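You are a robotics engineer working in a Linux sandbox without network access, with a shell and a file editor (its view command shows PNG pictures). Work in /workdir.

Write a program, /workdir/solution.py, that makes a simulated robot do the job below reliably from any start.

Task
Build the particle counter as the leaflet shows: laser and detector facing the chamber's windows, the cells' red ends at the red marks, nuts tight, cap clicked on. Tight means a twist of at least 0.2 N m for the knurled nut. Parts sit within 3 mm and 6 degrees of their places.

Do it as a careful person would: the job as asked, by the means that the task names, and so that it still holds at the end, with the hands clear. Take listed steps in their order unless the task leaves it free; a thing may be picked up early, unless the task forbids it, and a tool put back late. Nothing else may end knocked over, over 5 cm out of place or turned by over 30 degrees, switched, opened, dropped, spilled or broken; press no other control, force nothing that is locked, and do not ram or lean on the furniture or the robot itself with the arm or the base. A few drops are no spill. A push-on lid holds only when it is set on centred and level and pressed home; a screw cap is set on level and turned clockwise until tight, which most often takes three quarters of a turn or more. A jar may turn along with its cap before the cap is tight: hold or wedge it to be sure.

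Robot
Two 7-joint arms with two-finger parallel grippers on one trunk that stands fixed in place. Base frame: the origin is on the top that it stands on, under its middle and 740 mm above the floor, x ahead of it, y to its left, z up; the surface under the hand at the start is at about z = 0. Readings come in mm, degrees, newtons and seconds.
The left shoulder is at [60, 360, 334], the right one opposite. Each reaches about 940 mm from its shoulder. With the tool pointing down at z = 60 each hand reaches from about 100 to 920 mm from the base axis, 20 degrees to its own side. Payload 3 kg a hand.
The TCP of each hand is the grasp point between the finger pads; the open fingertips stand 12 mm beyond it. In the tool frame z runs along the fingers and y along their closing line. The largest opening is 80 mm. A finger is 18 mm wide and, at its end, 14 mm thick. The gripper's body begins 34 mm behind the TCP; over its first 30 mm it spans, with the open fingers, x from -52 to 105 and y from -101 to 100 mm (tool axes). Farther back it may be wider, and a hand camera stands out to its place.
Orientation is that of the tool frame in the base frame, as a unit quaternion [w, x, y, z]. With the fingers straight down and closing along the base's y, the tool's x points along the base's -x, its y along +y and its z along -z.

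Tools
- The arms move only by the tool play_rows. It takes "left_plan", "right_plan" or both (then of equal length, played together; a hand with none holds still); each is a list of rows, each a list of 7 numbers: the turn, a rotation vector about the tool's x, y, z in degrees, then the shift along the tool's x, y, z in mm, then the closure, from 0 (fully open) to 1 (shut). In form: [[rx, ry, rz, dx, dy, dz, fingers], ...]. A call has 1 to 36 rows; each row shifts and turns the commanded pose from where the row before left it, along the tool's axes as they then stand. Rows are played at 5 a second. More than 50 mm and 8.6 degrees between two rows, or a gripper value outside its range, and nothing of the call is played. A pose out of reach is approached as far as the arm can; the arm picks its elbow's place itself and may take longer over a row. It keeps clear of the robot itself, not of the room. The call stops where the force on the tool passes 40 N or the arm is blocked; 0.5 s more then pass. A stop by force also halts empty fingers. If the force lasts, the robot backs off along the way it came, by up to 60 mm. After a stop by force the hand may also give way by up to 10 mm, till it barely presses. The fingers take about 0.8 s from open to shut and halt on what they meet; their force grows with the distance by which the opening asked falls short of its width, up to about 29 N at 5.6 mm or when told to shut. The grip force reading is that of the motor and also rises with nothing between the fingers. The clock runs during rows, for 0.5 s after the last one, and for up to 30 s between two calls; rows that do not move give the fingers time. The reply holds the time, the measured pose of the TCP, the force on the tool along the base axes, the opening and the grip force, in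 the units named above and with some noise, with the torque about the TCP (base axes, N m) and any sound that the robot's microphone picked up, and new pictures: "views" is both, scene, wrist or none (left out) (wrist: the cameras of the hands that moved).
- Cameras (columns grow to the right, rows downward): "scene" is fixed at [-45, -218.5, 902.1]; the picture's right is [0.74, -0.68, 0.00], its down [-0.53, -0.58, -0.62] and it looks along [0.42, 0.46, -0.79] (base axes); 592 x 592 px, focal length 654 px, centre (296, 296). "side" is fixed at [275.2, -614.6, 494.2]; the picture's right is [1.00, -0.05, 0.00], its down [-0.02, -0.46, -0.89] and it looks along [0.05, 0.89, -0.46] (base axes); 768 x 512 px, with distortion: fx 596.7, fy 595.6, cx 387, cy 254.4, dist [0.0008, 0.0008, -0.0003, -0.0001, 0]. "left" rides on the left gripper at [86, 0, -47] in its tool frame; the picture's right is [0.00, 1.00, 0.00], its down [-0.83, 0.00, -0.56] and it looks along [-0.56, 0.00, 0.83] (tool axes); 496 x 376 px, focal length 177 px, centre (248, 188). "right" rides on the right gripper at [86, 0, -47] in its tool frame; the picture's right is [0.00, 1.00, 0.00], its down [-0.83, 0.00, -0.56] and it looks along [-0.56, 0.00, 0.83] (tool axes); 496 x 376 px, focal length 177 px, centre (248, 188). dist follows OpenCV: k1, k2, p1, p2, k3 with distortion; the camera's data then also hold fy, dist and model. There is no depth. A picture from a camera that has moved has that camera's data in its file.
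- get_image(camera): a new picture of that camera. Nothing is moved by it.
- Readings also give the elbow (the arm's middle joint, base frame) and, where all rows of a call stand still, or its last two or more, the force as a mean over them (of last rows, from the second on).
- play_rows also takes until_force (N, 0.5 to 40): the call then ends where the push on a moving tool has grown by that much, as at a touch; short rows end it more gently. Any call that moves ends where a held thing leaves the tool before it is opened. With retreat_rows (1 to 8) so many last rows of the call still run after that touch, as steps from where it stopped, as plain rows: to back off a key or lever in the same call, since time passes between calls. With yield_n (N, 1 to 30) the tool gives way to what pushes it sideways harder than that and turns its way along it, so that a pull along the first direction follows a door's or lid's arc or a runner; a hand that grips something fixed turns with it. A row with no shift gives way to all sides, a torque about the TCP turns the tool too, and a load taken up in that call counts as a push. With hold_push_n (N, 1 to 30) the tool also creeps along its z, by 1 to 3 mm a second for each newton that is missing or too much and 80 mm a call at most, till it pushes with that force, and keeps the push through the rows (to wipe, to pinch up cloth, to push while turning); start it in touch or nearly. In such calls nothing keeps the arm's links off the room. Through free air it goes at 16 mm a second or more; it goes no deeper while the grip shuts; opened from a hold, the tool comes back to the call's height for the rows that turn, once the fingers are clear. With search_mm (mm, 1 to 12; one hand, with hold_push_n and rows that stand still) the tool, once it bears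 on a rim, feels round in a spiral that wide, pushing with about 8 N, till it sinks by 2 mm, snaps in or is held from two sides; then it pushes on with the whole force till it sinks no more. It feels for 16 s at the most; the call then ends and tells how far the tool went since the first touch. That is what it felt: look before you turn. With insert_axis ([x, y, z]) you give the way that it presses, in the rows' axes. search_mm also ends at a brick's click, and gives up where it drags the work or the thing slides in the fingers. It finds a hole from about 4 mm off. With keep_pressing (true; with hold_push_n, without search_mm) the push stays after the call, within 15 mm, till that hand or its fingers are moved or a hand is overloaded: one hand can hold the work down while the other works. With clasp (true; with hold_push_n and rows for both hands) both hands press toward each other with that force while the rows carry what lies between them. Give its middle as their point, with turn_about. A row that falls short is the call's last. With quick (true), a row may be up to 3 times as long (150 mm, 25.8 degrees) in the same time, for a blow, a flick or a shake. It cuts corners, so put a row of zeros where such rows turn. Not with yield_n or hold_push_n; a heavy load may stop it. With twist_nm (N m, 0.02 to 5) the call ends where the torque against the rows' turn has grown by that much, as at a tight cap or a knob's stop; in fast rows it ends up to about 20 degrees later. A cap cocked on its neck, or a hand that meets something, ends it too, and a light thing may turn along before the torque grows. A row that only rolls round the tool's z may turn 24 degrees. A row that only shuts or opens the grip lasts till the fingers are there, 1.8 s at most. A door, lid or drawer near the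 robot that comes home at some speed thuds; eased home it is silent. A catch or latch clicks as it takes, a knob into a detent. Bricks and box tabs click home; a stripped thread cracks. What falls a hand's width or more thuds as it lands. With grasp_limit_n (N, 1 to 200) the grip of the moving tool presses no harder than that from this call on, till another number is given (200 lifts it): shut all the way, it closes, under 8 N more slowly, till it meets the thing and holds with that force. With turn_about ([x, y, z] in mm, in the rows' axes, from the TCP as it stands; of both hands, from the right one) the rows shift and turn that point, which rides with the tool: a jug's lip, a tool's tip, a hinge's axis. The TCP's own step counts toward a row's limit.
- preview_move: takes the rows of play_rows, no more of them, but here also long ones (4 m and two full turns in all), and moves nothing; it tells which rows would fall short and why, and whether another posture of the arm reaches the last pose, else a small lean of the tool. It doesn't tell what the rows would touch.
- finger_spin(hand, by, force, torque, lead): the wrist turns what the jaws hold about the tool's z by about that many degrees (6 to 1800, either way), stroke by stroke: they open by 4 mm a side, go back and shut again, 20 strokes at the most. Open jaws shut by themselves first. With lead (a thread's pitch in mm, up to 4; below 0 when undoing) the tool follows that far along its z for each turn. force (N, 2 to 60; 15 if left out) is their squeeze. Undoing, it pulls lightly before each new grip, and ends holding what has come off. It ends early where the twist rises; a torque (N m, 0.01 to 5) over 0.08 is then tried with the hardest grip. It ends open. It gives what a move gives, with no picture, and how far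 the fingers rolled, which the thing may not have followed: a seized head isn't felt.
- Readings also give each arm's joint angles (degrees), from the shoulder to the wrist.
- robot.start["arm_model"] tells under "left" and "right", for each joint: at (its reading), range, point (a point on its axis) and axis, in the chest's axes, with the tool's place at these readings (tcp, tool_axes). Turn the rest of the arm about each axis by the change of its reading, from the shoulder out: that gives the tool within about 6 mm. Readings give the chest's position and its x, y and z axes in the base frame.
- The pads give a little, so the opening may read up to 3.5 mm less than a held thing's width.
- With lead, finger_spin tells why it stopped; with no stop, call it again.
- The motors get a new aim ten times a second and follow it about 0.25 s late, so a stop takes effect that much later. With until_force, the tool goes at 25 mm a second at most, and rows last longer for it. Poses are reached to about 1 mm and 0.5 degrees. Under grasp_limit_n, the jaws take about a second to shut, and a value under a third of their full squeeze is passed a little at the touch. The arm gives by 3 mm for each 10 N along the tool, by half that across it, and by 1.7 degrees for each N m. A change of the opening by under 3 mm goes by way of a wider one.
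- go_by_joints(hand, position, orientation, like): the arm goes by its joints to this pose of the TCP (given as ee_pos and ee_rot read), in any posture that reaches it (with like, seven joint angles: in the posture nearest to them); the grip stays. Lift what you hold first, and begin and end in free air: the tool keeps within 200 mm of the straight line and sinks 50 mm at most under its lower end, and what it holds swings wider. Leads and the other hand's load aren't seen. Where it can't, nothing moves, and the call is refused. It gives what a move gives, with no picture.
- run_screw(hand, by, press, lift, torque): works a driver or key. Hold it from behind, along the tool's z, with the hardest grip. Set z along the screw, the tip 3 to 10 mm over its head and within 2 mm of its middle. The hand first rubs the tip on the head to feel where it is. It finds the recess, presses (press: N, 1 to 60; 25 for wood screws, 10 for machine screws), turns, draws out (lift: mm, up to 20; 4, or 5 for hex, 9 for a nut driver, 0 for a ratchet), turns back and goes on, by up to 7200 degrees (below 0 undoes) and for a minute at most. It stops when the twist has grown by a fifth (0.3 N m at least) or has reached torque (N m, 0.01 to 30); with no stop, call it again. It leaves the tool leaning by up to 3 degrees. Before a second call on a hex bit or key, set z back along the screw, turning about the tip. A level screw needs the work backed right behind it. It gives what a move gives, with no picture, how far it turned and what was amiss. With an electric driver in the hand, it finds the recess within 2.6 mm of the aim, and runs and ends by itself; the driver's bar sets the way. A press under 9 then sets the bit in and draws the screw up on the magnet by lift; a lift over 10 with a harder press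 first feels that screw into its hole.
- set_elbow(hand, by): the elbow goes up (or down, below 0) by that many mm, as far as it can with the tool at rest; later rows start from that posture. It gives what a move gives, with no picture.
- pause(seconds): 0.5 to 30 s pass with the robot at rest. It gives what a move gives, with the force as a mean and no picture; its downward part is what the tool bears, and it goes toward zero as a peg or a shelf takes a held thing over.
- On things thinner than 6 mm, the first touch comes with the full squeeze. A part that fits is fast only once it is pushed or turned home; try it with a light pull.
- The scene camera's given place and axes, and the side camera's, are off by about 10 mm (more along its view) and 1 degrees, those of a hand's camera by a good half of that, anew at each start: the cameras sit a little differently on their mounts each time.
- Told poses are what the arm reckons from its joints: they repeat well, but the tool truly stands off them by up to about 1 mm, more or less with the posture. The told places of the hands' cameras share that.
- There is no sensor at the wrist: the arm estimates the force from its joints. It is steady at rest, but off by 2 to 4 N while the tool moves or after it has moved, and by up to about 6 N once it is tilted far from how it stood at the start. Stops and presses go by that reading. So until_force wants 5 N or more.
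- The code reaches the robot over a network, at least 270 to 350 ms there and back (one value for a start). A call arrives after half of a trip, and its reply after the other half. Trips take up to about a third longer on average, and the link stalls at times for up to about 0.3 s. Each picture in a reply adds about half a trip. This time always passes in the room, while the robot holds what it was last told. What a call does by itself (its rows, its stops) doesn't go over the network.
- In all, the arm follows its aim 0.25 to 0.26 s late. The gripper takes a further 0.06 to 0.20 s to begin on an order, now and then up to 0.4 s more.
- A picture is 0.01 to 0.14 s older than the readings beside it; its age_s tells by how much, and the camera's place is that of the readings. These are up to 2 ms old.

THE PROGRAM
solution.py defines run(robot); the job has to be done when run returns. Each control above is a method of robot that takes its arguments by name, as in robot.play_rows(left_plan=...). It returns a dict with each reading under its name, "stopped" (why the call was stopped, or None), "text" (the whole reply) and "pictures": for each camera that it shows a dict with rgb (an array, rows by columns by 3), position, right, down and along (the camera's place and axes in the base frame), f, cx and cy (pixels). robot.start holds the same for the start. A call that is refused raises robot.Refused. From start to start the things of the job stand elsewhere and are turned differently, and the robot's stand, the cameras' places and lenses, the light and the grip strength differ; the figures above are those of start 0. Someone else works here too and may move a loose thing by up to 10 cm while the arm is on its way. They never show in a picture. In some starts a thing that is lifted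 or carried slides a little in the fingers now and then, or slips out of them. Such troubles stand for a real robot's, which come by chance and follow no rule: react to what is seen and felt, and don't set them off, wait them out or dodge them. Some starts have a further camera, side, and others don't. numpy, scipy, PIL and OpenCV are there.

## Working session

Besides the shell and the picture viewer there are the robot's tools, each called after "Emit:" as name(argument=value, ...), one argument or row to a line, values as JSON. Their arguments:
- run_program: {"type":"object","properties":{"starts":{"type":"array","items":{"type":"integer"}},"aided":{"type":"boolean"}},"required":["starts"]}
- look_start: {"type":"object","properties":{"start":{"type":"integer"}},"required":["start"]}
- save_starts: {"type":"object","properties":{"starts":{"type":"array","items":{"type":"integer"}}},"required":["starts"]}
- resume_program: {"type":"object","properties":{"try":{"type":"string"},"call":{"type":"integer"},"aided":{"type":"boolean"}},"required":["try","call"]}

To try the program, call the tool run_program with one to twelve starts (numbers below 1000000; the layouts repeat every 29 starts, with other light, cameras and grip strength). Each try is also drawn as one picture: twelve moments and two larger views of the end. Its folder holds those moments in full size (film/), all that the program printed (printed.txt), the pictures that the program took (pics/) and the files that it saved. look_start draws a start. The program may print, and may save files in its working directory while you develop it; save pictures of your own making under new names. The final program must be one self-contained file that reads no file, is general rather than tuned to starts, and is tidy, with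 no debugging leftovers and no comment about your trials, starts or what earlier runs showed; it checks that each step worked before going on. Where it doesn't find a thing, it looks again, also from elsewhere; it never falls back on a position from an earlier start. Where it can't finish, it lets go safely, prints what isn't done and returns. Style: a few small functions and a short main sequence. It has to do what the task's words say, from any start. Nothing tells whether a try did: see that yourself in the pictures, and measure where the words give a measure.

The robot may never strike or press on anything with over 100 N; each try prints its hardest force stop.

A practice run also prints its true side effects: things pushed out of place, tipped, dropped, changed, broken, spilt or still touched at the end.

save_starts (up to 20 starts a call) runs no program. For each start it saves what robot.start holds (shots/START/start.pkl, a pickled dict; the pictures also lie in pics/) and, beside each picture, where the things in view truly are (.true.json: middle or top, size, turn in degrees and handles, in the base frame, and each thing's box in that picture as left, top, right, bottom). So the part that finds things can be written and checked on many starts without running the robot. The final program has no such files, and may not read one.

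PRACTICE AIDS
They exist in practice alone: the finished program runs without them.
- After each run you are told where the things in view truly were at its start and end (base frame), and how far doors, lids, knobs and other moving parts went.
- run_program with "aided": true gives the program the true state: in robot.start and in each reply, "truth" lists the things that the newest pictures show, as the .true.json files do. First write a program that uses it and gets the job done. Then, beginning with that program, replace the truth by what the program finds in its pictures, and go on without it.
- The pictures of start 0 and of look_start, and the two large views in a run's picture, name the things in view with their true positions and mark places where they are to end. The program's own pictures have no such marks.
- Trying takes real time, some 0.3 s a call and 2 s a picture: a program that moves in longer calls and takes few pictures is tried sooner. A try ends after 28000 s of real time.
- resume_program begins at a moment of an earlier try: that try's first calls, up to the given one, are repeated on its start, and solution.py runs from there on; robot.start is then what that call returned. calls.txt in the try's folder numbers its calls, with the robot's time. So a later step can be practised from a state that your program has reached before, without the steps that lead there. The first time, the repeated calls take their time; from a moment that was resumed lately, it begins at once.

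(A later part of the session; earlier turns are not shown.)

```bash
cd /workdir; mkdir -p src; cat > src/a_geo.py <<'E'
"""Builds the particle counter of the leaflet.

Every thing is described by a few convex solids. The hand cameras find a thing by its colours and
fix its pose by its edges; grips and arm postures are chosen by their clearance from all that was seen.
Lengths are in mm, angles in degrees, poses are 4 x 4 matrices in the robot's base frame.
"""
import itertools

import cv2
import numpy as np
from scipy import ndimage
from scipy.optimize import least_squares
from scipy.spatial import ConvexHull, cKDTree
from scipy.spatial.transform import Rotation


class Trouble(Exception):
    """A step did not work."""


# ---------------------------------------------------------------- poses

X, Y, Z = 0, 1, 2


def turn(axis, degrees):
    """Turn about a coordinate axis; an array of angles gives an array of poses."""
    angle = np.radians(np.asarray(degrees, float))
    i, j = (axis + 1) % 3, (axis + 2) % 3
    pose = np.zeros(angle.shape + (4, 4))
    pose[..., axis, axis] = pose[..., 3, 3] = 1
    pose[..., i, i] = pose[..., j, j] = np.cos(angle)
    pose[..., j, i], pose[..., i, j] = np.sin(angle), -np.sin(angle)
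    return pose


def shift(x=0.0, y=0.0, z=0.0):
    pose = np.eye(4)
    pose[:3, 3] = x, y, z
    return pose


def motion(step):
    """Pose from a shift and a rotation vector."""
    pose = shift(*step[:3])
    pose[:3, :3] = cv2.Rodrigues(np.radians(np.asarray(step[3:6], float)))[0]
    return pose


def step_of(pose):
    return np.r_[pose[:3, 3], Rotation.from_matrix(pose[:3, :3]).as_rotvec(degrees=True)]


def nudged(pose, step):
    """The pose, shifted along the outer axes and turned about its own origin."""
    return shift(*pose[:3, 3]) @ motion(step) @ shift(*-pose[:3, 3]) @ pose


def gap(a, b):
    """Distance and angle between two poses."""
    step = step_of(inv(a) @ b)
    return norm(step[:3]), norm(step[3:])


def apply(pose, points):
    return points @ pose[:3, :3].T + pose[:3, 3]


def norm(vectors):
    return np.linalg.norm(vectors, axis=-1)


def unit(vectors):
    return vectors / np.maximum(norm(vectors), 1e-9)[..., None]


inv = np.linalg.inv
DOWN = turn(Y, 180)
E
cat > src/d_arm.py <<'E'
# ---------------------------------------------------------------- arms

UPPER_ARM, FOREARM, WRIST = np.array([82.5, 0, 316]), np.array([-82.5, 0, 384]), np.array([-88.0, 0, 207])
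PARKED = np.array([0, -30, 0, 90, 0, 120, 0.0])


def hand_boxes(opening):
    """Boxes (low and high corner, tool frame) around the fingers, the body and the camera."""
    half = opening / 2
    fingers = [[(-9, half, -7), (9, half + 14.5, 12)], [(-10, half + 3, -20), (10, half + 22, -5)],
               [(-11, half + 8, -34), (11, half + 27, -18)]]
    fingers += [[(a[0], -b[1], a[2]), (b[0], -a[1], b[2])] for a, b in fingers]
    body = [[(-21, -102, -60), (21, 102, -32)], [(-32, -102, -150), (32, 102, -60)],
            [(-53, -17, -92), (0, 17, -34)], [(65, -18, -88), (114, 18, -44)], [(0, -8, -100), (80, 8, -62)]]
    return np.array(fingers + body, float)


def box_distance(boxes, points):
    """Least distance of the points from each box; below zero inside."""
    out = np.abs(points[:, None] - boxes.mean(1)) - (boxes[:, 1] - boxes[:, 0]) / 2
    return (norm(np.maximum(out, 0)) + np.minimum(out.max(-1), 0)).min(0, initial=99)


def corners(boxes):
    return np.array([c for low, high in boxes for c in itertools.product(*zip(low, high))])


class Arm:
    """Kinematics, state and basic moves of one arm."""

    def __init__(self, robot, side):
        self.robot, self.side = robot, side
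        model = robot.start["arm_model"][side]
        self.shoulder = np.add(robot.start["chest position"], model["point"][0])
        self.limits = np.array(model["range"], float)
        self.signs = np.where(np.arange(7) % 2, 1, np.sign(model["axis"][0][2]))
        self.closure = 0.0
        self.read(robot.start)
        self.aim = self.pose
        self.told_mount = inv(self.pose) @ camera_pose(robot.start["pictures"][side])
        self.mount = self.told_mount

    def read(self, reply):
        w, x, y, z = reply[self.side + "_ee_rot"]
        self.pose = shift(*reply[self.side + "_ee_pos"])
        self.pose[:3, :3] = Rotation.from_quat([x, y, z, w]).as_matrix()
        self.joints = np.array(reply[self.side + "_joint angles"], float)
        self.opening = reply[self.side + "_grip_width"]
        self.reply = reply
        return reply

    def links(self, joints):
        """Tool poses, and spheres (x, y, z, radius) along the arm, for rows of joint angles."""
        q = np.atleast_2d(joints) * self.signs
        upper = shift(*self.shoulder) @ turn(Z, q[:, 0]) @ turn(Y, q[:, 1]) @ turn(Z, q[:, 2])
        fore = upper @ shift(*UPPER_ARM) @ turn(Y, q[:, 3]) @ shift(*FOREARM) @ turn(Z, q[:, 4])
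        tool = fore @ turn(Y, q[:, 5]) @ shift(*WRIST) @ turn(Z, q[:, 6])
        chain = [(upper, 0, 0, 95), (upper, 0, 110, 75), (upper, 15, 210, 75), (upper, 82, 316, 100),
                 (fore, 0, -280, 75), (fore, 0, -190, 85), (fore, 0, -100, 100), (fore, 0, 0, 100),
                 (tool, 0, -250, 65), (tool, 0, -170, 60)]
        spheres = [np.c_[link[:, :3] @ (x, 0, z, 1), np.full(len(q), radius)] for link, x, z, radius in chain]
        return tool, np.stack(spheres, 1)

    def postures(self, pose):
        """All joint angles that give the pose, for each degree of the last joint."""
        q7 = np.arange(*np.sort(self.limits[6] * self.signs[6]))
        hand = (pose @ turn(Z, -q7))[:, :3, :3]
        wrist = pose[:3, 3] - self.shoulder - hand @ WRIST
        seen = np.einsum("nji,nj->ni", hand, wrist)
        a, b = norm(UPPER_ARM), norm(FOREARM)
        found = []
        with np.errstate(invalid="ignore"):
            q4 = np.degrees(np.arccos((norm(wrist) ** 2 - a * a - b * b) / (2 * a * b))
                            + np.arccos(UPPER_ARM @ FOREARM / (a * b)))
            bent = turn(Y, -q4)[:, :3, :3] @ UPPER_ARM + FOREARM
            for way in (1, -1):
                q6 = np.degrees(way * np.arccos(bent[:, Z] / np.hypot(seen[:, X], seen[:, Z]))
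                                - np.arctan2(seen[:, X], seen[:, Z]))
                across = np.einsum("nij,nj->ni", turn(Y, q6)[:, :3, :3], seen)
                q5 = np.degrees(np.arctan2(0, bent[:, X]) - np.arctan2(across[:, Y], across[:, X]))
                upper = hand @ (turn(Y, -q6) @ turn(Z, -q5) @ turn(Y, -q4))[:, :3, :3]
                for lean in (1, -1):
                    q123 = np.degrees([np.arctan2(lean * upper[:, Y, Z], lean * upper[:, X, Z]),
                                       lean * np.arccos(upper[:, Z, Z]),
                                       np.arctan2(lean * upper[:, Z, Y], -lean * upper[:, Z, X])])
                    found.append(np.stack([*q123, q4, q5, q6, q7], 1))
        low, high = self.limits.T
        joints = (np.vstack(found) * self.signs - low) % 360 + low
        return joints[((joints > low + 2) & (joints < high - 2)).all(1)]

    def strain(self, joints):
        """How awkward postures are: twisted, near a joint's end or stretched."""
        room = np.minimum(joints - self.limits[:, 0], self.limits[:, 1] - joints)
        return ((joints[:, 2] / 70) ** 2 + (joints[:, 4] / 70) ** 2 + (joints[:, 0] / 130) ** 2
                + (np.maximum(1 - room / (20, 15, 20, 10, 20, 15, 30), 0) ** 2).sum(1) * 4
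                + np.maximum(1 - (joints[:, 3] - 27) / 30, 0) ** 2 * 6)

    def play(self, rows, **options):
        """Plays rows; the aim follows them unless the arm stopped or fell short."""
        plan = [[*map(float, step[3:]), *map(float, step[:3]), self.closure] for step in rows]
        reply = self.read(self.robot.play_rows(**{self.side + "_plan": plan}, **options))
        for step in rows:
            self.aim = self.aim @ motion(step)
        if reply["stopped"] or max(gap(self.aim, self.pose)) > 6:
            self.aim = self.pose
        return reply

    def slide(self, goal, speed=150, **options):
        """Moves the tool in a straight line; tells whether it got there."""
        way = step_of(inv(self.aim) @ goal)
        count = int(min(max(norm(way[:3]) * 5 / speed, norm(way[3:]) / 6) + 1, 36))
        stations = [self.aim @ motion(way * k / count) for k in range(count + 1)]
        reply = self.play([step_of(inv(a) @ b) for a, b in zip(stations, stations[1:])], **options)
        return not reply["stopped"] and max(gap(goal, self.pose)) < 3

    def swing(self, joints, pose):
        x, y, z, w = Rotation.from_matrix(pose[:3, :3]).as_quat().tolist()
        reply = self.read(self.robot.go_by_joints(hand=self.side, position=pose[:3, 3].tolist(),
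                                                  orientation=[w, x, y, z], like=joints.tolist()))
        self.aim = pose if not reply["stopped"] and max(gap(pose, self.pose)) < 3 else self.pose
        if reply["stopped"]:
            raise Trouble("the %s arm was stopped on its way" % self.side)

    def open_to(self, opening):
        self.closure = float(np.clip(1 - opening / 80, 0, 1))
        return self.play([np.zeros(6)])

    def picture(self):
        reply = self.read(self.robot.get_image(camera=self.side))
        return View(self, reply["pictures"][self.side])


def camera_pose(picture):
    pose = shift(*picture["position"])
    pose[:3, :3] = Rotation.from_matrix(np.transpose([picture[k] for k in ("right", "down", "along")])).as_matrix()
    return pose
E
cat > dev/main_survey.py <<'E'
import pickle,time
class View:
    def __init__(s,arm,pic): s.d=dict(pic=pic,side=arm.side,pose=arm.pose,opening=arm.opening,joints=arm.joints)
def goto(arm,T):
    q=arm.postures(T)
    if not len(q): print('no ik',arm.side,T[:3,3]); return False
    q=q[np.argmin(arm.strain(q)+(np.abs(q-arm.joints).max(1)/200)**2)]
    try: arm.swing(q,T)
    except arm.robot.Refused as e:
        try:
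            m=(q+arm.joints)/2; arm.swing(m,shift(0,0,0)@arm.links(m)[0][0]); arm.swing(q,T)
        except arm.robot.Refused as e:
            print('refused',arm.side,T[:3,3],q.round(),arm.joints); return False
    return True
def run(robot):
    t0=time.time()
    L,R=Arm(robot,'left'),Arm(robot,'right'); D=[]
    def shot(arm,name,x,y,z,yaw,pitch=0):
        T=shift(x,y,z)@turn(Z,yaw)@turn(Y,-pitch)@DOWN
        if goto(arm,T): D.append(dict(arm.picture().d,name=name))
    def park(arm): arm.swing(PARKED,arm.links(PARKED)[0][0])
    tr=[t for t in robot.start['truth'] if t['name']=='shaping lens'][0]
    yc=tr['centre'][1]-215
    park(R)
    shot(L,'first',400,200,330,0,-15)
    for i,yaw in enumerate((0,-80,-160,70)):
        shot(L,f'cal{i}',400,min(yc,230),170,yaw)
    shot(L,'s0',430,yc+330,230,0); shot(L,'s1',380,yc+330,230,-150)
    park(L)
    shot(R,'first',400,-200,330,0,-15)
    for i,yaw in enumerate((0,80,160,-70)):
        shot(R,f'cal{i}',400,min(yc,230),170,yaw)
    shot(R,'s0',430,yc-330,230,0); shot(R,'s1',380,yc-330,230,150)
    pickle.dump(dict(D=D,start=robot.start),open('D.pkl','wb')); print(time.time()-t0)
E
cat src/a_geo.py src/d_arm.py dev/main_survey.py > solution.py
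```

```text
(no output)
```

Emit:
run_program(
  starts=[3,9,20,24,28,8],
  aided=true,
)

```text
start 3: the program crashed; ended at 5 s after 3 calls; force stops 0; side effects: none; picture: runs/007_start3/film.png
truly, at the start (base frame, mm): focusing lens middle [362.0, 697.0, 31.0], turned -85.0 degrees; aperture plate middle [366.0, 643.0, 31.0], turned -85.0 degrees; shaping lens middle [370.0, 589.0, 31.0], turned -85.0 degrees; beam stop middle [359.0, 724.0, 31.0], turned -85.0 degrees; collecting lens middle [368.0, 616.0, 31.0], turned -85.0 degrees; detector plate middle [364.0, 670.0, 31.0], turned -85.0 degrees; laser module middle [242.0, 545.0, 18.0], turned 123.0 degrees; scattering chamber middle [226.0, 670.0, 23.0], turned 12.0 degrees; sheath sleeve middle [467.0, 704.0, 12.0], turned 81.0 degrees; sample jet middle [301.0, 162.0, 20.0], turned -88.0 degrees; exhaust capsule middle [95.0, 545.0, 28.0], turned 131.0 degrees; air pump middle [341.0, 112.0, 22.0], turned 44.0 degrees; battery cell middle [113.0, 20.0, 9.0], turned 109.0 degrees; battery cell middle [320.0, 30.0, 9.0], turned 89.0 degrees; spacer sleeve middle [163.0, 56.0, 7.0], turned 150.0 degrees; spacer sleeve middle [262.0, 359.0, 7.0], turned -141.0 degrees
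truly, at the end (base frame, mm): focusing lens middle [362.0, 697.0, 31.0], turned -85.0 degrees; aperture plate middle [366.0, 643.0, 31.0], turned -85.0 degrees; shaping lens middle [370.0, 589.0, 31.0], turned -85.0 degrees; beam stop middle [359.0, 724.0, 31.0], turned -85.0 degrees; collecting lens middle [368.0, 616.0, 31.0], turned -85.0 degrees; detector plate middle [364.0, 670.0, 31.0], turned -85.0 degrees; laser module middle [242.0, 545.0, 18.0], turned 123.0 degrees; scattering chamber middle [226.0, 670.0, 23.0], turned 12.0 degrees; sheath sleeve middle [467.0, 704.0, 12.0], turned 81.0 degrees; sample jet middle [301.0, 162.0, 20.0], turned -88.0 degrees; exhaust capsule middle [95.0, 545.0, 28.0], turned 131.0 degrees; air pump middle [341.0, 112.0, 22.0], turned 44.0 degrees; battery cell middle [113.0, 20.0, 9.0], turned 109.0 degrees; battery cell middle [320.0, 30.0, 9.0], turned 89.0 degrees; spacer sleeve middle [163.0, 56.0, 7.0], turned 150.0 degrees; spacer sleeve middle [262.0, 359.0, 7.0], turned -141.0 degrees
Traceback (most recent call last):
  File "solution.py", line 239, in run
    shot(L,'first',400,200,330,0,-15)
    ~~~~^^^^^^^^^^^^^^^^^^^^^^^^^^^^^
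  File "solution.py", line 234, in shot
    if goto(arm,T): D.append(dict(arm.picture().d,name=name))
                                  ~~~~~~~~~~~^^
  File "solution.py", line 207, in picture
    reply = self.read(self.robot.get_image(camera=self.side))
  File "solution.py", line 122, in read
    w, x, y, z = reply[self.side + "_ee_rot"]
                 ~~~~~^^^^^^^^^^^^^^^^^^^^^^^
KeyError: 'left_ee_rot'

start 9: the program crashed; ended at 5 s after 3 calls; force stops 0; side effects: none; picture: runs/007_start9/film.png
truly, at the start (base frame, mm): focusing lens middle [338.0, 403.0, 31.0], turned -91.0 degrees; aperture plate middle [336.0, 349.0, 31.0], turned -91.0 degrees; shaping lens middle [335.0, 295.0, 31.0], turned -91.0 degrees; beam stop middle [338.0, 430.0, 31.0], turned -91.0 degrees; collecting lens middle [336.0, 322.0, 31.0], turned -91.0 degrees; detector plate middle [337.0, 376.0, 31.0], turned -91.0 degrees; laser module middle [121.0, 163.0, 18.0], turned 77.0 degrees; scattering chamber middle [228.0, 331.0, 23.0], turned -116.0 degrees; sheath sleeve middle [474.0, 95.0, 12.0], turned -27.0 degrees; sample jet middle [255.0, 269.0, 20.0], turned -166.0 degrees; exhaust capsule middle [199.0, -57.0, 28.0], turned -146.0 degrees; air pump middle [551.0, -196.0, 22.0], turned 37.0 degrees; battery cell middle [146.0, -242.0, 9.0], turned 109.0 degrees; battery cell middle [252.0, -129.0, 9.0], turned -131.0 degrees; spacer sleeve middle [150.0, 50.0, 7.0], turned -29.0 degrees; spacer sleeve middle [109.0, 55.0, 7.0], turned -40.0 degrees
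truly, at the end (base frame, mm): focusing lens middle [338.0, 403.0, 31.0], turned -91.0 degrees; aperture plate middle [336.0, 349.0, 31.0], turned -91.0 degrees; shaping lens middle [335.0, 295.0, 31.0], turned -91.0 degrees; beam stop middle [338.0, 430.0, 31.0], turned -91.0 degrees; collecting lens middle [336.0, 322.0, 31.0], turned -91.0 degrees; detector plate middle [337.0, 376.0, 31.0], turned -91.0 degrees; laser module middle [121.0, 163.0, 18.0], turned 77.0 degrees; scattering chamber middle [228.0, 331.0, 23.0], turned -116.0 degrees; sheath sleeve middle [474.0, 95.0, 12.0], turned -27.0 degrees; sample jet middle [255.0, 269.0, 20.0], turned -166.0 degrees; exhaust capsule middle [199.0, -57.0, 28.0], turned -146.0 degrees; air pump middle [551.0, -196.0, 22.0], turned 37.0 degrees; battery cell middle [146.0, -242.0, 9.0], turned 109.0 degrees; battery cell middle [252.0, -129.0, 9.0], turned -131.0 degrees; spacer sleeve middle [150.0, 50.0, 7.0], turned -29.0 degrees; spacer sleeve middle [109.0, 55.0, 7.0], turned -40.0 degrees
Traceback (most recent call last):
  File "solution.py", line 239, in run
    shot(L,'first',400,200,330,0,-15)
    ~~~~^^^^^^^^^^^^^^^^^^^^^^^^^^^^^
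  File "solution.py", line 234, in shot
    if goto(arm,T): D.append(dict(arm.picture().d,name=name))
                                  ~~~~~~~~~~~^^
  File "solution.py", line 207, in picture
    reply = self.read(self.robot.get_image(camera=self.side))
  File "solution.py", line 122, in read
    w, x, y, z = reply[self.side + "_ee_rot"]
                 ~~~~~^^^^^^^^^^^^^^^^^^^^^^^
KeyError: 'left_ee_rot'

start 20: the program crashed; ended at 5 s after 3 calls; force stops 0; side effects: none; picture: runs/007_start20/film.png
truly, at the start (base frame, mm): focusing lens middle [352.0, 280.0, 31.0], turned -89.0 degrees; aperture plate middle [353.0, 226.0, 31.0], turned -89.0 degrees; shaping lens middle [353.0, 172.0, 31.0], turned -89.0 degrees; beam stop middle [352.0, 307.0, 31.0], turned -89.0 degrees; collecting lens middle [353.0, 199.0, 31.0], turned -89.0 degrees; detector plate middle [352.0, 253.0, 31.0], turned -89.0 degrees; laser module middle [104.0, 97.0, 18.0], turned -89.0 degrees; scattering chamber middle [159.0, 198.0, 23.0], turned -76.0 degrees; sheath sleeve middle [493.0, -178.0, 12.0], turned 137.0 degrees; sample jet middle [288.0, 251.0, 20.0], turned -1.0 degrees; exhaust capsule middle [325.0, -151.0, 36.0], turned -128.0 degrees; air pump middle [435.0, -273.0, 22.0], turned -18.0 degrees; battery cell middle [340.0, -359.0, 9.0], turned 73.0 degrees; battery cell middle [344.0, -463.0, 9.0], turned -29.0 degrees; spacer sleeve middle [168.0, 26.0, 7.0], turned 8.0 degrees; spacer sleeve middle [250.0, 264.0, 7.0], turned -61.0 degrees
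truly, at the end (base frame, mm): focusing lens middle [352.0, 280.0, 31.0], turned -89.0 degrees; aperture plate middle [353.0, 226.0, 31.0], turned -89.0 degrees; shaping lens middle [353.0, 172.0, 31.0], turned -89.0 degrees; beam stop middle [352.0, 307.0, 31.0], turned -89.0 degrees; collecting lens middle [353.0, 199.0, 31.0], turned -89.0 degrees; detector plate middle [352.0, 253.0, 31.0], turned -89.0 degrees; laser module middle [104.0, 97.0, 18.0], turned -89.0 degrees; scattering chamber middle [159.0, 198.0, 23.0], turned -76.0 degrees; sheath sleeve middle [493.0, -178.0, 12.0], turned 137.0 degrees; sample jet middle [288.0, 251.0, 20.0], turned -1.0 degrees; exhaust capsule middle [325.0, -151.0, 36.0], turned -128.0 degrees; air pump middle [435.0, -273.0, 22.0], turned -18.0 degrees; battery cell middle [340.0, -359.0, 9.0], turned 73.0 degrees; battery cell middle [344.0, -463.0, 9.0], turned -29.0 degrees; spacer sleeve middle [168.0, 26.0, 7.0], turned 8.0 degrees; spacer sleeve middle [250.0, 264.0, 7.0], turned -61.0 degrees
Traceback (most recent call last):
  File "solution.py", line 239, in run
    shot(L,'first',400,200,330,0,-15)
    ~~~~^^^^^^^^^^^^^^^^^^^^^^^^^^^^^
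  File "solution.py", line 234, in shot
    if goto(arm,T): D.append(dict(arm.picture().d,name=name))
                                  ~~~~~~~~~~~^^
  File "solution.py", line 207, in picture
    reply = self.read(self.robot.get_image(camera=self.side))
  File "solution.py", line 122, in read
    w, x, y, z = reply[self.side + "_ee_rot"]
                 ~~~~~^^^^^^^^^^^^^^^^^^^^^^^
KeyError: 'left_ee_rot'

start 24: the program crashed; ended at 5 s after 3 calls; force stops 0; side effects: none; picture: runs/007_start24/film.png
truly, at the start (base frame, mm): focusing lens middle [379.0, 263.0, 31.0], turned -95.0 degrees; aperture plate middle [375.0, 209.0, 31.0], turned -95.0 degrees; shaping lens middle [370.0, 156.0, 31.0], turned -95.0 degrees; beam stop middle [381.0, 290.0, 31.0], turned -95.0 degrees; collecting lens middle [373.0, 182.0, 31.0], turned -95.0 degrees; detector plate middle [377.0, 236.0, 31.0], turned -95.0 degrees; laser module middle [407.0, 427.0, 18.0], turned -112.0 degrees; scattering chamber middle [183.0, 183.0, 23.0], turned -29.0 degrees; sheath sleeve middle [530.0, 207.0, 12.0], turned 1.0 degrees; sample jet middle [451.0, 190.0, 20.0], turned -17.0 degrees; exhaust capsule middle [243.0, 175.0, 28.0], turned -102.0 degrees; air pump middle [487.0, -116.0, 22.0], turned 64.0 degrees; battery cell middle [325.0, -326.0, 13.0], turned 18.0 degrees; battery cell middle [401.0, -406.0, 9.0], turned 70.0 degrees; spacer sleeve middle [485.0, -199.0, 7.0], turned -87.0 degrees; spacer sleeve middle [357.0, -393.0, 7.0], turned 160.0 degrees
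truly, at the end (base frame, mm): focusing lens middle [379.0, 263.0, 31.0], turned -95.0 degrees; aperture plate middle [375.0, 209.0, 31.0], turned -95.0 degrees; shaping lens middle [370.0, 156.0, 31.0], turned -95.0 degrees; beam stop middle [381.0, 290.0, 31.0], turned -95.0 degrees; collecting lens middle [373.0, 182.0, 31.0], turned -95.0 degrees; detector plate middle [377.0, 236.0, 31.0], turned -95.0 degrees; laser module middle [407.0, 427.0, 18.0], turned -112.0 degrees; scattering chamber middle [183.0, 183.0, 23.0], turned -29.0 degrees; sheath sleeve middle [530.0, 207.0, 12.0], turned 1.0 degrees; sample jet middle [451.0, 190.0, 20.0], turned -17.0 degrees; exhaust capsule middle [243.0, 175.0, 28.0], turned -102.0 degrees; air pump middle [487.0, -116.0, 22.0], turned 64.0 degrees; battery cell middle [325.0, -326.0, 13.0], turned 18.0 degrees; battery cell middle [401.0, -406.0, 9.0], turned 70.0 degrees; spacer sleeve middle [485.0, -199.0, 7.0], turned -87.0 degrees; spacer sleeve middle [357.0, -393.0, 7.0], turned 160.0 degrees
Traceback (most recent call last):
  File "solution.py", line 239, in run
    shot(L,'first',400,200,330,0,-15)
    ~~~~^^^^^^^^^^^^^^^^^^^^^^^^^^^^^
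  File "solution.py", line 234, in shot
    if goto(arm,T): D.append(dict(arm.picture().d,name=name))
                                  ~~~~~~~~~~~^^
  File "solution.py", line 207, in picture
    reply = self.read(self.robot.get_image(camera=self.side))
  File "solution.py", line 122, in read
    w, x, y, z = reply[self.side + "_ee_rot"]
                 ~~~~~^^^^^^^^^^^^^^^^^^^^^^^
KeyError: 'left_ee_rot'

start 28: the program crashed; ended at 6 s after 3 calls; force stops 0; side effects: none; picture: runs/007_start28/film.png
truly, at the start (base frame, mm): focusing lens middle [371.0, 289.0, 31.0], turned -93.0 degrees; aperture plate middle [369.0, 235.0, 31.0], turned -93.0 degrees; shaping lens middle [366.0, 181.0, 31.0], turned -93.0 degrees; beam stop middle [373.0, 316.0, 31.0], turned -93.0 degrees; collecting lens middle [367.0, 208.0, 31.0], turned -93.0 degrees; detector plate middle [370.0, 262.0, 31.0], turned -93.0 degrees; laser module middle [107.0, -51.0, 18.0], turned -146.0 degrees; scattering chamber middle [288.0, 315.0, 23.0], turned 19.0 degrees; sheath sleeve middle [272.0, 141.0, 12.0], turned 131.0 degrees; sample jet middle [251.0, -55.0, 20.0], turned -65.0 degrees; exhaust capsule middle [436.0, -76.0, 35.0], turned 147.0 degrees; air pump middle [296.0, -444.0, 22.0], turned 92.0 degrees; battery cell middle [343.0, -379.0, 9.0], turned 126.0 degrees; battery cell middle [312.0, -242.0, 9.0], turned -40.0 degrees; spacer sleeve middle [208.0, -132.0, 7.0], turned 39.0 degrees; spacer sleeve middle [401.0, -239.0, 7.0], turned 176.0 degrees
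truly, at the end (base frame, mm): focusing lens middle [371.0, 289.0, 31.0], turned -93.0 degrees; aperture plate middle [369.0, 235.0, 31.0], turned -93.0 degrees; shaping lens middle [366.0, 181.0, 31.0], turned -93.0 degrees; beam stop middle [373.0, 316.0, 31.0], turned -93.0 degrees; collecting lens middle [367.0, 208.0, 31.0], turned -93.0 degrees; detector plate middle [370.0, 262.0, 31.0], turned -93.0 degrees; laser module middle [107.0, -51.0, 18.0], turned -146.0 degrees; scattering chamber middle [288.0, 315.0, 23.0], turned 19.0 degrees; sheath sleeve middle [272.0, 141.0, 12.0], turned 131.0 degrees; sample jet middle [251.0, -55.0, 20.0], turned -65.0 degrees; exhaust capsule middle [436.0, -76.0, 35.0], turned 147.0 degrees; air pump middle [296.0, -444.0, 22.0], turned 92.0 degrees; battery cell middle [343.0, -379.0, 9.0], turned 126.0 degrees; battery cell middle [312.0, -242.0, 9.0], turned -40.0 degrees; spacer sleeve middle [208.0, -132.0, 7.0], turned 39.0 degrees; spacer sleeve middle [401.0, -239.0, 7.0], turned 176.0 degrees
Traceback (most recent call last):
  File "solution.py", line 239, in run
    shot(L,'first',400,200,330,0,-15)
    ~~~~^^^^^^^^^^^^^^^^^^^^^^^^^^^^^
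  File "solution.py", line 234, in shot
    if goto(arm,T): D.append(dict(arm.picture().d,name=name))
                                  ~~~~~~~~~~~^^
  File "solution.py", line 207, in picture
    reply = self.read(self.robot.get_image(camera=self.side))
  File "solution.py", line 122, in read
    w, x, y, z = reply[self.side + "_ee_rot"]
                 ~~~~~^^^^^^^^^^^^^^^^^^^^^^^
KeyError: 'left_ee_rot'

start 8: the program crashed; ended at 5 s after 3 calls; force stops 0; side effects: none; picture: runs/007_start8/film.png
truly, at the start (base frame, mm): focusing lens middle [345.0, 428.0, 31.0], turned -79.0 degrees; aperture plate middle [356.0, 375.0, 31.0], turned -79.0 degrees; shaping lens middle [366.0, 322.0, 31.0], turned -79.0 degrees; beam stop middle [340.0, 454.0, 31.0], turned -79.0 degrees; collecting lens middle [361.0, 348.0, 31.0], turned -79.0 degrees; detector plate middle [350.0, 401.0, 31.0], turned -79.0 degrees; laser module middle [551.0, 289.0, 18.0], turned -16.0 degrees; scattering chamber middle [197.0, 283.0, 23.0], turned 51.0 degrees; sheath sleeve middle [490.0, 244.0, 12.0], turned -54.0 degrees; sample jet middle [431.0, 233.0, 20.0], turned -43.0 degrees; exhaust capsule middle [241.0, 399.0, 12.0], turned 105.0 degrees; air pump middle [65.0, -60.0, 22.0], turned 3.0 degrees; battery cell middle [116.0, -225.0, 9.0], turned -145.0 degrees; battery cell middle [282.0, -318.0, 9.0], turned -136.0 degrees; spacer sleeve middle [128.0, 232.0, 7.0], turned 155.0 degrees; spacer sleeve middle [379.0, 263.0, 7.0], turned -66.0 degrees
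truly, at the end (base frame, mm): focusing lens middle [345.0, 428.0, 31.0], turned -79.0 degrees; aperture plate middle [356.0, 375.0, 31.0], turned -79.0 degrees; shaping lens middle [366.0, 322.0, 31.0], turned -79.0 degrees; beam stop middle [340.0, 454.0, 31.0], turned -79.0 degrees; collecting lens middle [361.0, 348.0, 31.0], turned -79.0 degrees; detector plate middle [350.0, 401.0, 31.0], turned -79.0 degrees; laser module middle [551.0, 289.0, 18.0], turned -16.0 degrees; scattering chamber middle [197.0, 283.0, 23.0], turned 51.0 degrees; sheath sleeve middle [490.0, 244.0, 12.0], turned -54.0 degrees; sample jet middle [431.0, 233.0, 20.0], turned -43.0 degrees; exhaust capsule middle [241.0, 399.0, 12.0], turned 105.0 degrees; air pump middle [65.0, -60.0, 22.0], turned 3.0 degrees; battery cell middle [116.0, -225.0, 9.0], turned -145.0 degrees; battery cell middle [282.0, -318.0, 9.0], turned -136.0 degrees; spacer sleeve middle [128.0, 232.0, 7.0], turned 155.0 degrees; spacer sleeve middle [379.0, 263.0, 7.0], turned -66.0 degrees
Traceback (most recent call last):
  File "solution.py", line 239, in run
    shot(L,'first',400,200,330,0,-15)
    ~~~~^^^^^^^^^^^^^^^^^^^^^^^^^^^^^
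  File "solution.py", line 234, in shot
    if goto(arm,T): D.append(dict(arm.picture().d,name=name))
                                  ~~~~~~~~~~~^^
  File "solution.py", line 207, in picture
    reply = self.read(self.robot.get_image(camera=self.side))
  File "solution.py", line 122, in read
    w, x, y, z = reply[self.side + "_ee_rot"]
                 ~~~~~^^^^^^^^^^^^^^^^^^^^^^^
KeyError: 'left_ee_rot'
```

```bash
cd /workdir; ls runs; tail -n 5 runs/*/printed.txt | tail -40 | cut -c1-200
```

```text
003_start0
004_start19
005_start13
006_start4
007_start20
007_start24
007_start28
007_start3
007_start8
007_start9
    reply = self.read(self.robot.get_image(camera=self.side))
  File "solution.py", line 122, in read
    w, x, y, z = reply[self.side + "_ee_rot"]
                 ~~~~~^^^^^^^^^^^^^^^^^^^^^^^
KeyError: 'left_ee_rot'

==> runs/007_start24/printed.txt <==
    reply = self.read(self.robot.get_image(camera=self.side))
  File "solution.py", line 122, in read
    w, x, y, z = reply[self.side + "_ee_rot"]
                 ~~~~~^^^^^^^^^^^^^^^^^^^^^^^
KeyError: 'left_ee_rot'

==> runs/007_start28/printed.txt <==
    reply = self.read(self.robot.get_image(camera=self.side))
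  File "solution.py", line 122, in read
    w, x, y, z = reply[self.side + "_ee_rot"]
                 ~~~~~^^^^^^^^^^^^^^^^^^^^^^^
KeyError: 'left_ee_rot'

==> runs/007_start3/printed.txt <==
    reply = self.read(self.robot.get_image(camera=self.side))
  File "solution.py", line 122, in read
    w, x, y, z = reply[self.side + "_ee_rot"]
                 ~~~~~^^^^^^^^^^^^^^^^^^^^^^^
KeyError: 'left_ee_rot'

==> runs/007_start8/printed.txt <==
    reply = self.read(self.robot.get_image(camera=self.side))
  File "solution.py", line 122, in read
    w, x, y, z = reply[self.side + "_ee_rot"]
                 ~~~~~^^^^^^^^^^^^^^^^^^^^^^^
KeyError: 'left_ee_rot'

==> runs/007_start9/printed.txt <==
    reply = self.read(self.robot.get_image(camera=self.side))
  File "solution.py", line 122, in read
    w, x, y, z = reply[self.side + "_ee_rot"]
                 ~~~~~^^^^^^^^^^^^^^^^^^^^^^^
KeyError: 'left_ee_rot'
```

```bash
cd /workdir && ls && cat src/a_geo.py && cat src/d_arm.py && cat dev/main_survey.py
```

```text
dev
pics
runs
shots
solution.py
src
start0
v
"""Builds the particle counter of the leaflet.

Every thing is described by a few convex solids. The hand cameras find a thing by its colours and
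fix its pose by its edges; grips and arm postures are chosen by their clearance from all that was seen.
Lengths are in mm, angles in degrees, poses are 4 x 4 matrices in the robot's base frame.
"""
import itertools

import cv2
import numpy as np
from scipy import ndimage
from scipy.optimize import least_squares
from scipy.spatial import ConvexHull, cKDTree
from scipy.spatial.transform import Rotation


class Trouble(Exception):
    """A step did not work."""


# ---------------------------------------------------------------- poses

X, Y, Z = 0, 1, 2


def turn(axis, degrees):
    """Turn about a coordinate axis; an array of angles gives an array of poses."""
    angle = np.radians(np.asarray(degrees, float))
    i, j = (axis + 1) % 3, (axis + 2) % 3
    pose = np.zeros(angle.shape + (4, 4))
    pose[..., axis, axis] = pose[..., 3, 3] = 1
    pose[..., i, i] = pose[..., j, j] = np.cos(angle)
    pose[..., j, i], pose[..., i, j] = np.sin(angle), -np.sin(angle)
    return pose


def shift(x=0.0, y=0.0, z=0.0):
    pose = np.eye(4)
    pose[:3, 3] = x, y, z
    return pose


def motion(step):
    """Pose from a shift and a rotation vector."""
    pose = shift(*step[:3])
    pose[:3, :3] = cv2.Rodrigues(np.radians(np.asarray(step[3:6], float)))[0]
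    return pose


def step_of(pose):
    return np.r_[pose[:3, 3], Rotation.from_matrix(pose[:3, :3]).as_rotvec(degrees=True)]


def nudged(pose, step):
    """The pose, shifted along the outer axes and turned about its own origin."""
    return shift(*pose[:3, 3]) @ motion(step) @ shift(*-pose[:3, 3]) @ pose


def gap(a, b):
    """Distance and angle between two poses."""
    step = step_of(inv(a) @ b)
    return norm(step[:3]), norm(step[3:])


def apply(pose, points):
    return points @ pose[:3, :3].T + pose[:3, 3]


def norm(vectors):
    return np.linalg.norm(vectors, axis=-1)


def unit(vectors):
    return vectors / np.maximum(norm(vectors), 1e-9)[..., None]


inv = np.linalg.inv
DOWN = turn(Y, 180)
# ---------------------------------------------------------------- arms

UPPER_ARM, FOREARM, WRIST = np.array([82.5, 0, 316]), np.array([-82.5, 0, 384]), np.array([-88.0, 0, 207])
PARKED = np.array([0, -30, 0, 90, 0, 120, 0.0])


def hand_boxes(opening):
    """Boxes (low and high corner, tool frame) around the fingers, the body and the camera."""
    half = opening / 2
    fingers = [[(-9, half, -7), (9, half + 14.5, 12)], [(-10, half + 3, -20), (10, half + 22, -5)],
               [(-11, half + 8, -34), (11, half + 27, -18)]]
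    fingers += [[(a[0], -b[1], a[2]), (b[0], -a[1], b[2])] for a, b in fingers]
    body = [[(-21, -102, -60), (21, 102, -32)], [(-32, -102, -150), (32, 102, -60)],
            [(-53, -17, -92), (0, 17, -34)], [(65, -18, -88), (114, 18, -44)], [(0, -8, -100), (80, 8, -62)]]
    return np.array(fingers + body, float)


def box_distance(boxes, points):
    """Least distance of the points from each box; below zero inside."""
    out = np.abs(points[:, None] - boxes.mean(1)) - (boxes[:, 1] - boxes[:, 0]) / 2
    return (norm(np.maximum(out, 0)) + np.minimum(out.max(-1), 0)).min(0, initial=99)


def corners(boxes):
    return np.array([c for low, high in boxes for c in itertools.product(*zip(low, high))])


class Arm:
    """Kinematics, state and basic moves of one arm."""

    def __init__(self, robot, side):
        self.robot, self.side = robot, side
        model = robot.start["arm_model"][side]
        self.shoulder = np.add(robot.start["chest position"], model["point"][0])
        self.limits = np.array(model["range"], float)
        self.signs = np.where(np.arange(7) % 2, 1, np.sign(model["axis"][0][2]))
        self.closure = 0.0
        self.read(robot.start)
        self.aim = self.pose
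        self.told_mount = inv(self.pose) @ camera_pose(robot.start["pictures"][side])
        self.mount = self.told_mount

    def read(self, reply):
        w, x, y, z = reply[self.side + "_ee_rot"]
        self.pose = shift(*reply[self.side + "_ee_pos"])
        self.pose[:3, :3] = Rotation.from_quat([x, y, z, w]).as_matrix()
        self.joints = np.array(reply[self.side + "_joint angles"], float)
        self.opening = reply[self.side + "_grip_width"]
        self.reply = reply
        return reply

    def links(self, joints):
        """Tool poses, and spheres (x, y, z, radius) along the arm, for rows of joint angles."""
        q = np.atleast_2d(joints) * self.signs
        upper = shift(*self.shoulder) @ turn(Z, q[:, 0]) @ turn(Y, q[:, 1]) @ turn(Z, q[:, 2])
        fore = upper @ shift(*UPPER_ARM) @ turn(Y, q[:, 3]) @ shift(*FOREARM) @ turn(Z, q[:, 4])
        tool = fore @ turn(Y, q[:, 5]) @ shift(*WRIST) @ turn(Z, q[:, 6])
        chain = [(upper, 0, 0, 95), (upper, 0, 110, 75), (upper, 15, 210, 75), (upper, 82, 316, 100),
                 (fore, 0, -280, 75), (fore, 0, -190, 85), (fore, 0, -100, 100), (fore, 0, 0, 100),
                 (tool, 0, -250, 65), (tool, 0, -170, 60)]
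        spheres = [np.c_[link[:, :3] @ (x, 0, z, 1), np.full(len(q), radius)] for link, x, z, radius in chain]
        return tool, np.stack(spheres, 1)

    def postures(self, pose):
        """All joint angles that give the pose, for each degree of the last joint."""
        q7 = np.arange(*np.sort(self.limits[6] * self.signs[6]))
        hand = (pose @ turn(Z, -q7))[:, :3, :3]
        wrist = pose[:3, 3] - self.shoulder - hand @ WRIST
        seen = np.einsum("nji,nj->ni", hand, wrist)
        a, b = norm(UPPER_ARM), norm(FOREARM)
        found = []
        with np.errstate(invalid="ignore"):
            q4 = np.degrees(np.arccos((norm(wrist) ** 2 - a * a - b * b) / (2 * a * b))
                            + np.arccos(UPPER_ARM @ FOREARM / (a * b)))
            bent = turn(Y, -q4)[:, :3, :3] @ UPPER_ARM + FOREARM
            for way in (1, -1):
                q6 = np.degrees(way * np.arccos(bent[:, Z] / np.hypot(seen[:, X], seen[:, Z]))
                                - np.arctan2(seen[:, X], seen[:, Z]))
                across = np.einsum("nij,nj->ni", turn(Y, q6)[:, :3, :3], seen)
                q5 = np.degrees(np.arctan2(0, bent[:, X]) - np.arctan2(across[:, Y], across[:, X]))
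                upper = hand @ (turn(Y, -q6) @ turn(Z, -q5) @ turn(Y, -q4))[:, :3, :3]
                for lean in (1, -1):
                    q123 = np.degrees([np.arctan2(lean * upper[:, Y, Z], lean * upper[:, X, Z]),
                                       lean * np.arccos(upper[:, Z, Z]),
                                       np.arctan2(lean * upper[:, Z, Y], -lean * upper[:, Z, X])])
                    found.append(np.stack([*q123, q4, q5, q6, q7], 1))
        low, high = self.limits.T
        joints = (np.vstack(found) * self.signs - low) % 360 + low
        return joints[((joints > low + 2) & (joints < high - 2)).all(1)]

    def strain(self, joints):
        """How awkward postures are: twisted, near a joint's end or stretched."""
        room = np.minimum(joints - self.limits[:, 0], self.limits[:, 1] - joints)
        return ((joints[:, 2] / 70) ** 2 + (joints[:, 4] / 70) ** 2 + (joints[:, 0] / 130) ** 2
                + (np.maximum(1 - room / (20, 15, 20, 10, 20, 15, 30), 0) ** 2).sum(1) * 4
                + np.maximum(1 - (joints[:, 3] - 27) / 30, 0) ** 2 * 6)

    def play(self, rows, **options):
        """Plays rows; the aim follows them unless the arm stopped or fell short."""
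        plan = [[*map(float, step[3:]), *map(float, step[:3]), self.closure] for step in rows]
        reply = self.read(self.robot.play_rows(**{self.side + "_plan": plan}, **options))
        for step in rows:
            self.aim = self.aim @ motion(step)
        if reply["stopped"] or max(gap(self.aim, self.pose)) > 6:
            self.aim = self.pose
        return reply

    def slide(self, goal, speed=150, **options):
        """Moves the tool in a straight line; tells whether it got there."""
        way = step_of(inv(self.aim) @ goal)
        count = int(min(max(norm(way[:3]) * 5 / speed, norm(way[3:]) / 6) + 1, 36))
        stations = [self.aim @ motion(way * k / count) for k in range(count + 1)]
        reply = self.play([step_of(inv(a) @ b) for a, b in zip(stations, stations[1:])], **options)
        return not reply["stopped"] and max(gap(goal, self.pose)) < 3

    def swing(self, joints, pose):
        x, y, z, w = Rotation.from_matrix(pose[:3, :3]).as_quat().tolist()
        reply = self.read(self.robot.go_by_joints(hand=self.side, position=pose[:3, 3].tolist(),
                                                  orientation=[w, x, y, z], like=joints.tolist()))
        self.aim = pose if not reply["stopped"] and max(gap(pose, self.pose)) < 3 else self.pose
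        if reply["stopped"]:
            raise Trouble("the %s arm was stopped on its way" % self.side)

    def open_to(self, opening):
        self.closure = float(np.clip(1 - opening / 80, 0, 1))
        return self.play([np.zeros(6)])

    def picture(self):
        reply = self.read(self.robot.get_image(camera=self.side))
        return View(self, reply["pictures"][self.side])


def camera_pose(picture):
    pose = shift(*picture["position"])
    pose[:3, :3] = Rotation.from_matrix(np.transpose([picture[k] for k in ("right", "down", "along")])).as_matrix()
    return pose
import pickle,time
class View:
    def __init__(s,arm,pic): s.d=dict(pic=pic,side=arm.side,pose=arm.pose,opening=arm.opening,joints=arm.joints)
def goto(arm,T):
    q=arm.postures(T)
    if not len(q): print('no ik',arm.side,T[:3,3]); return False
    q=q[np.argmin(arm.strain(q)+(np.abs(q-arm.joints).max(1)/200)**2)]
    try: arm.swing(q,T)
    except arm.robot.Refused as e:
        try:
            m=(q+arm.joints)/2; arm.swing(m,shift(0,0,0)@arm.links(m)[0][0]); arm.swing(q,T)
        except arm.robot.Refused as e:
            print('refused',arm.side,T[:3,3],q.round(),arm.joints); return False
    return True
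def run(robot):
    t0=time.time()
    L,R=Arm(robot,'left'),Arm(robot,'right'); D=[]
    def shot(arm,name,x,y,z,yaw,pitch=0):
        T=shift(x,y,z)@turn(Z,yaw)@turn(Y,-pitch)@DOWN
        if goto(arm,T): D.append(dict(arm.picture().d,name=name))
    def park(arm): arm.swing(PARKED,arm.links(PARKED)[0][0])
    tr=[t for t in robot.start['truth'] if t['name']=='shaping lens'][0]
    yc=tr['centre'][1]-215
    park(R)
    shot(L,'first',400,200,330,0,-15)
    for i,yaw in enumerate((0,-80,-160,70)):
        shot(L,f'cal{i}',400,min(yc,230),170,yaw)
    shot(L,'s0',430,yc+330,230,0); shot(L,'s1',380,yc+330,230,-150)
    park(L)
    shot(R,'first',400,-200,330,0,-15)
    for i,yaw in enumerate((0,80,160,-70)):
        shot(R,f'cal{i}',400,min(yc,230),170,yaw)
    shot(R,'s0',430,yc-330,230,0); shot(R,'s1',380,yc-330,230,150)
    pickle.dump(dict(D=D,start=robot.start),open('D.pkl','wb')); print(time.time()-t0)
```

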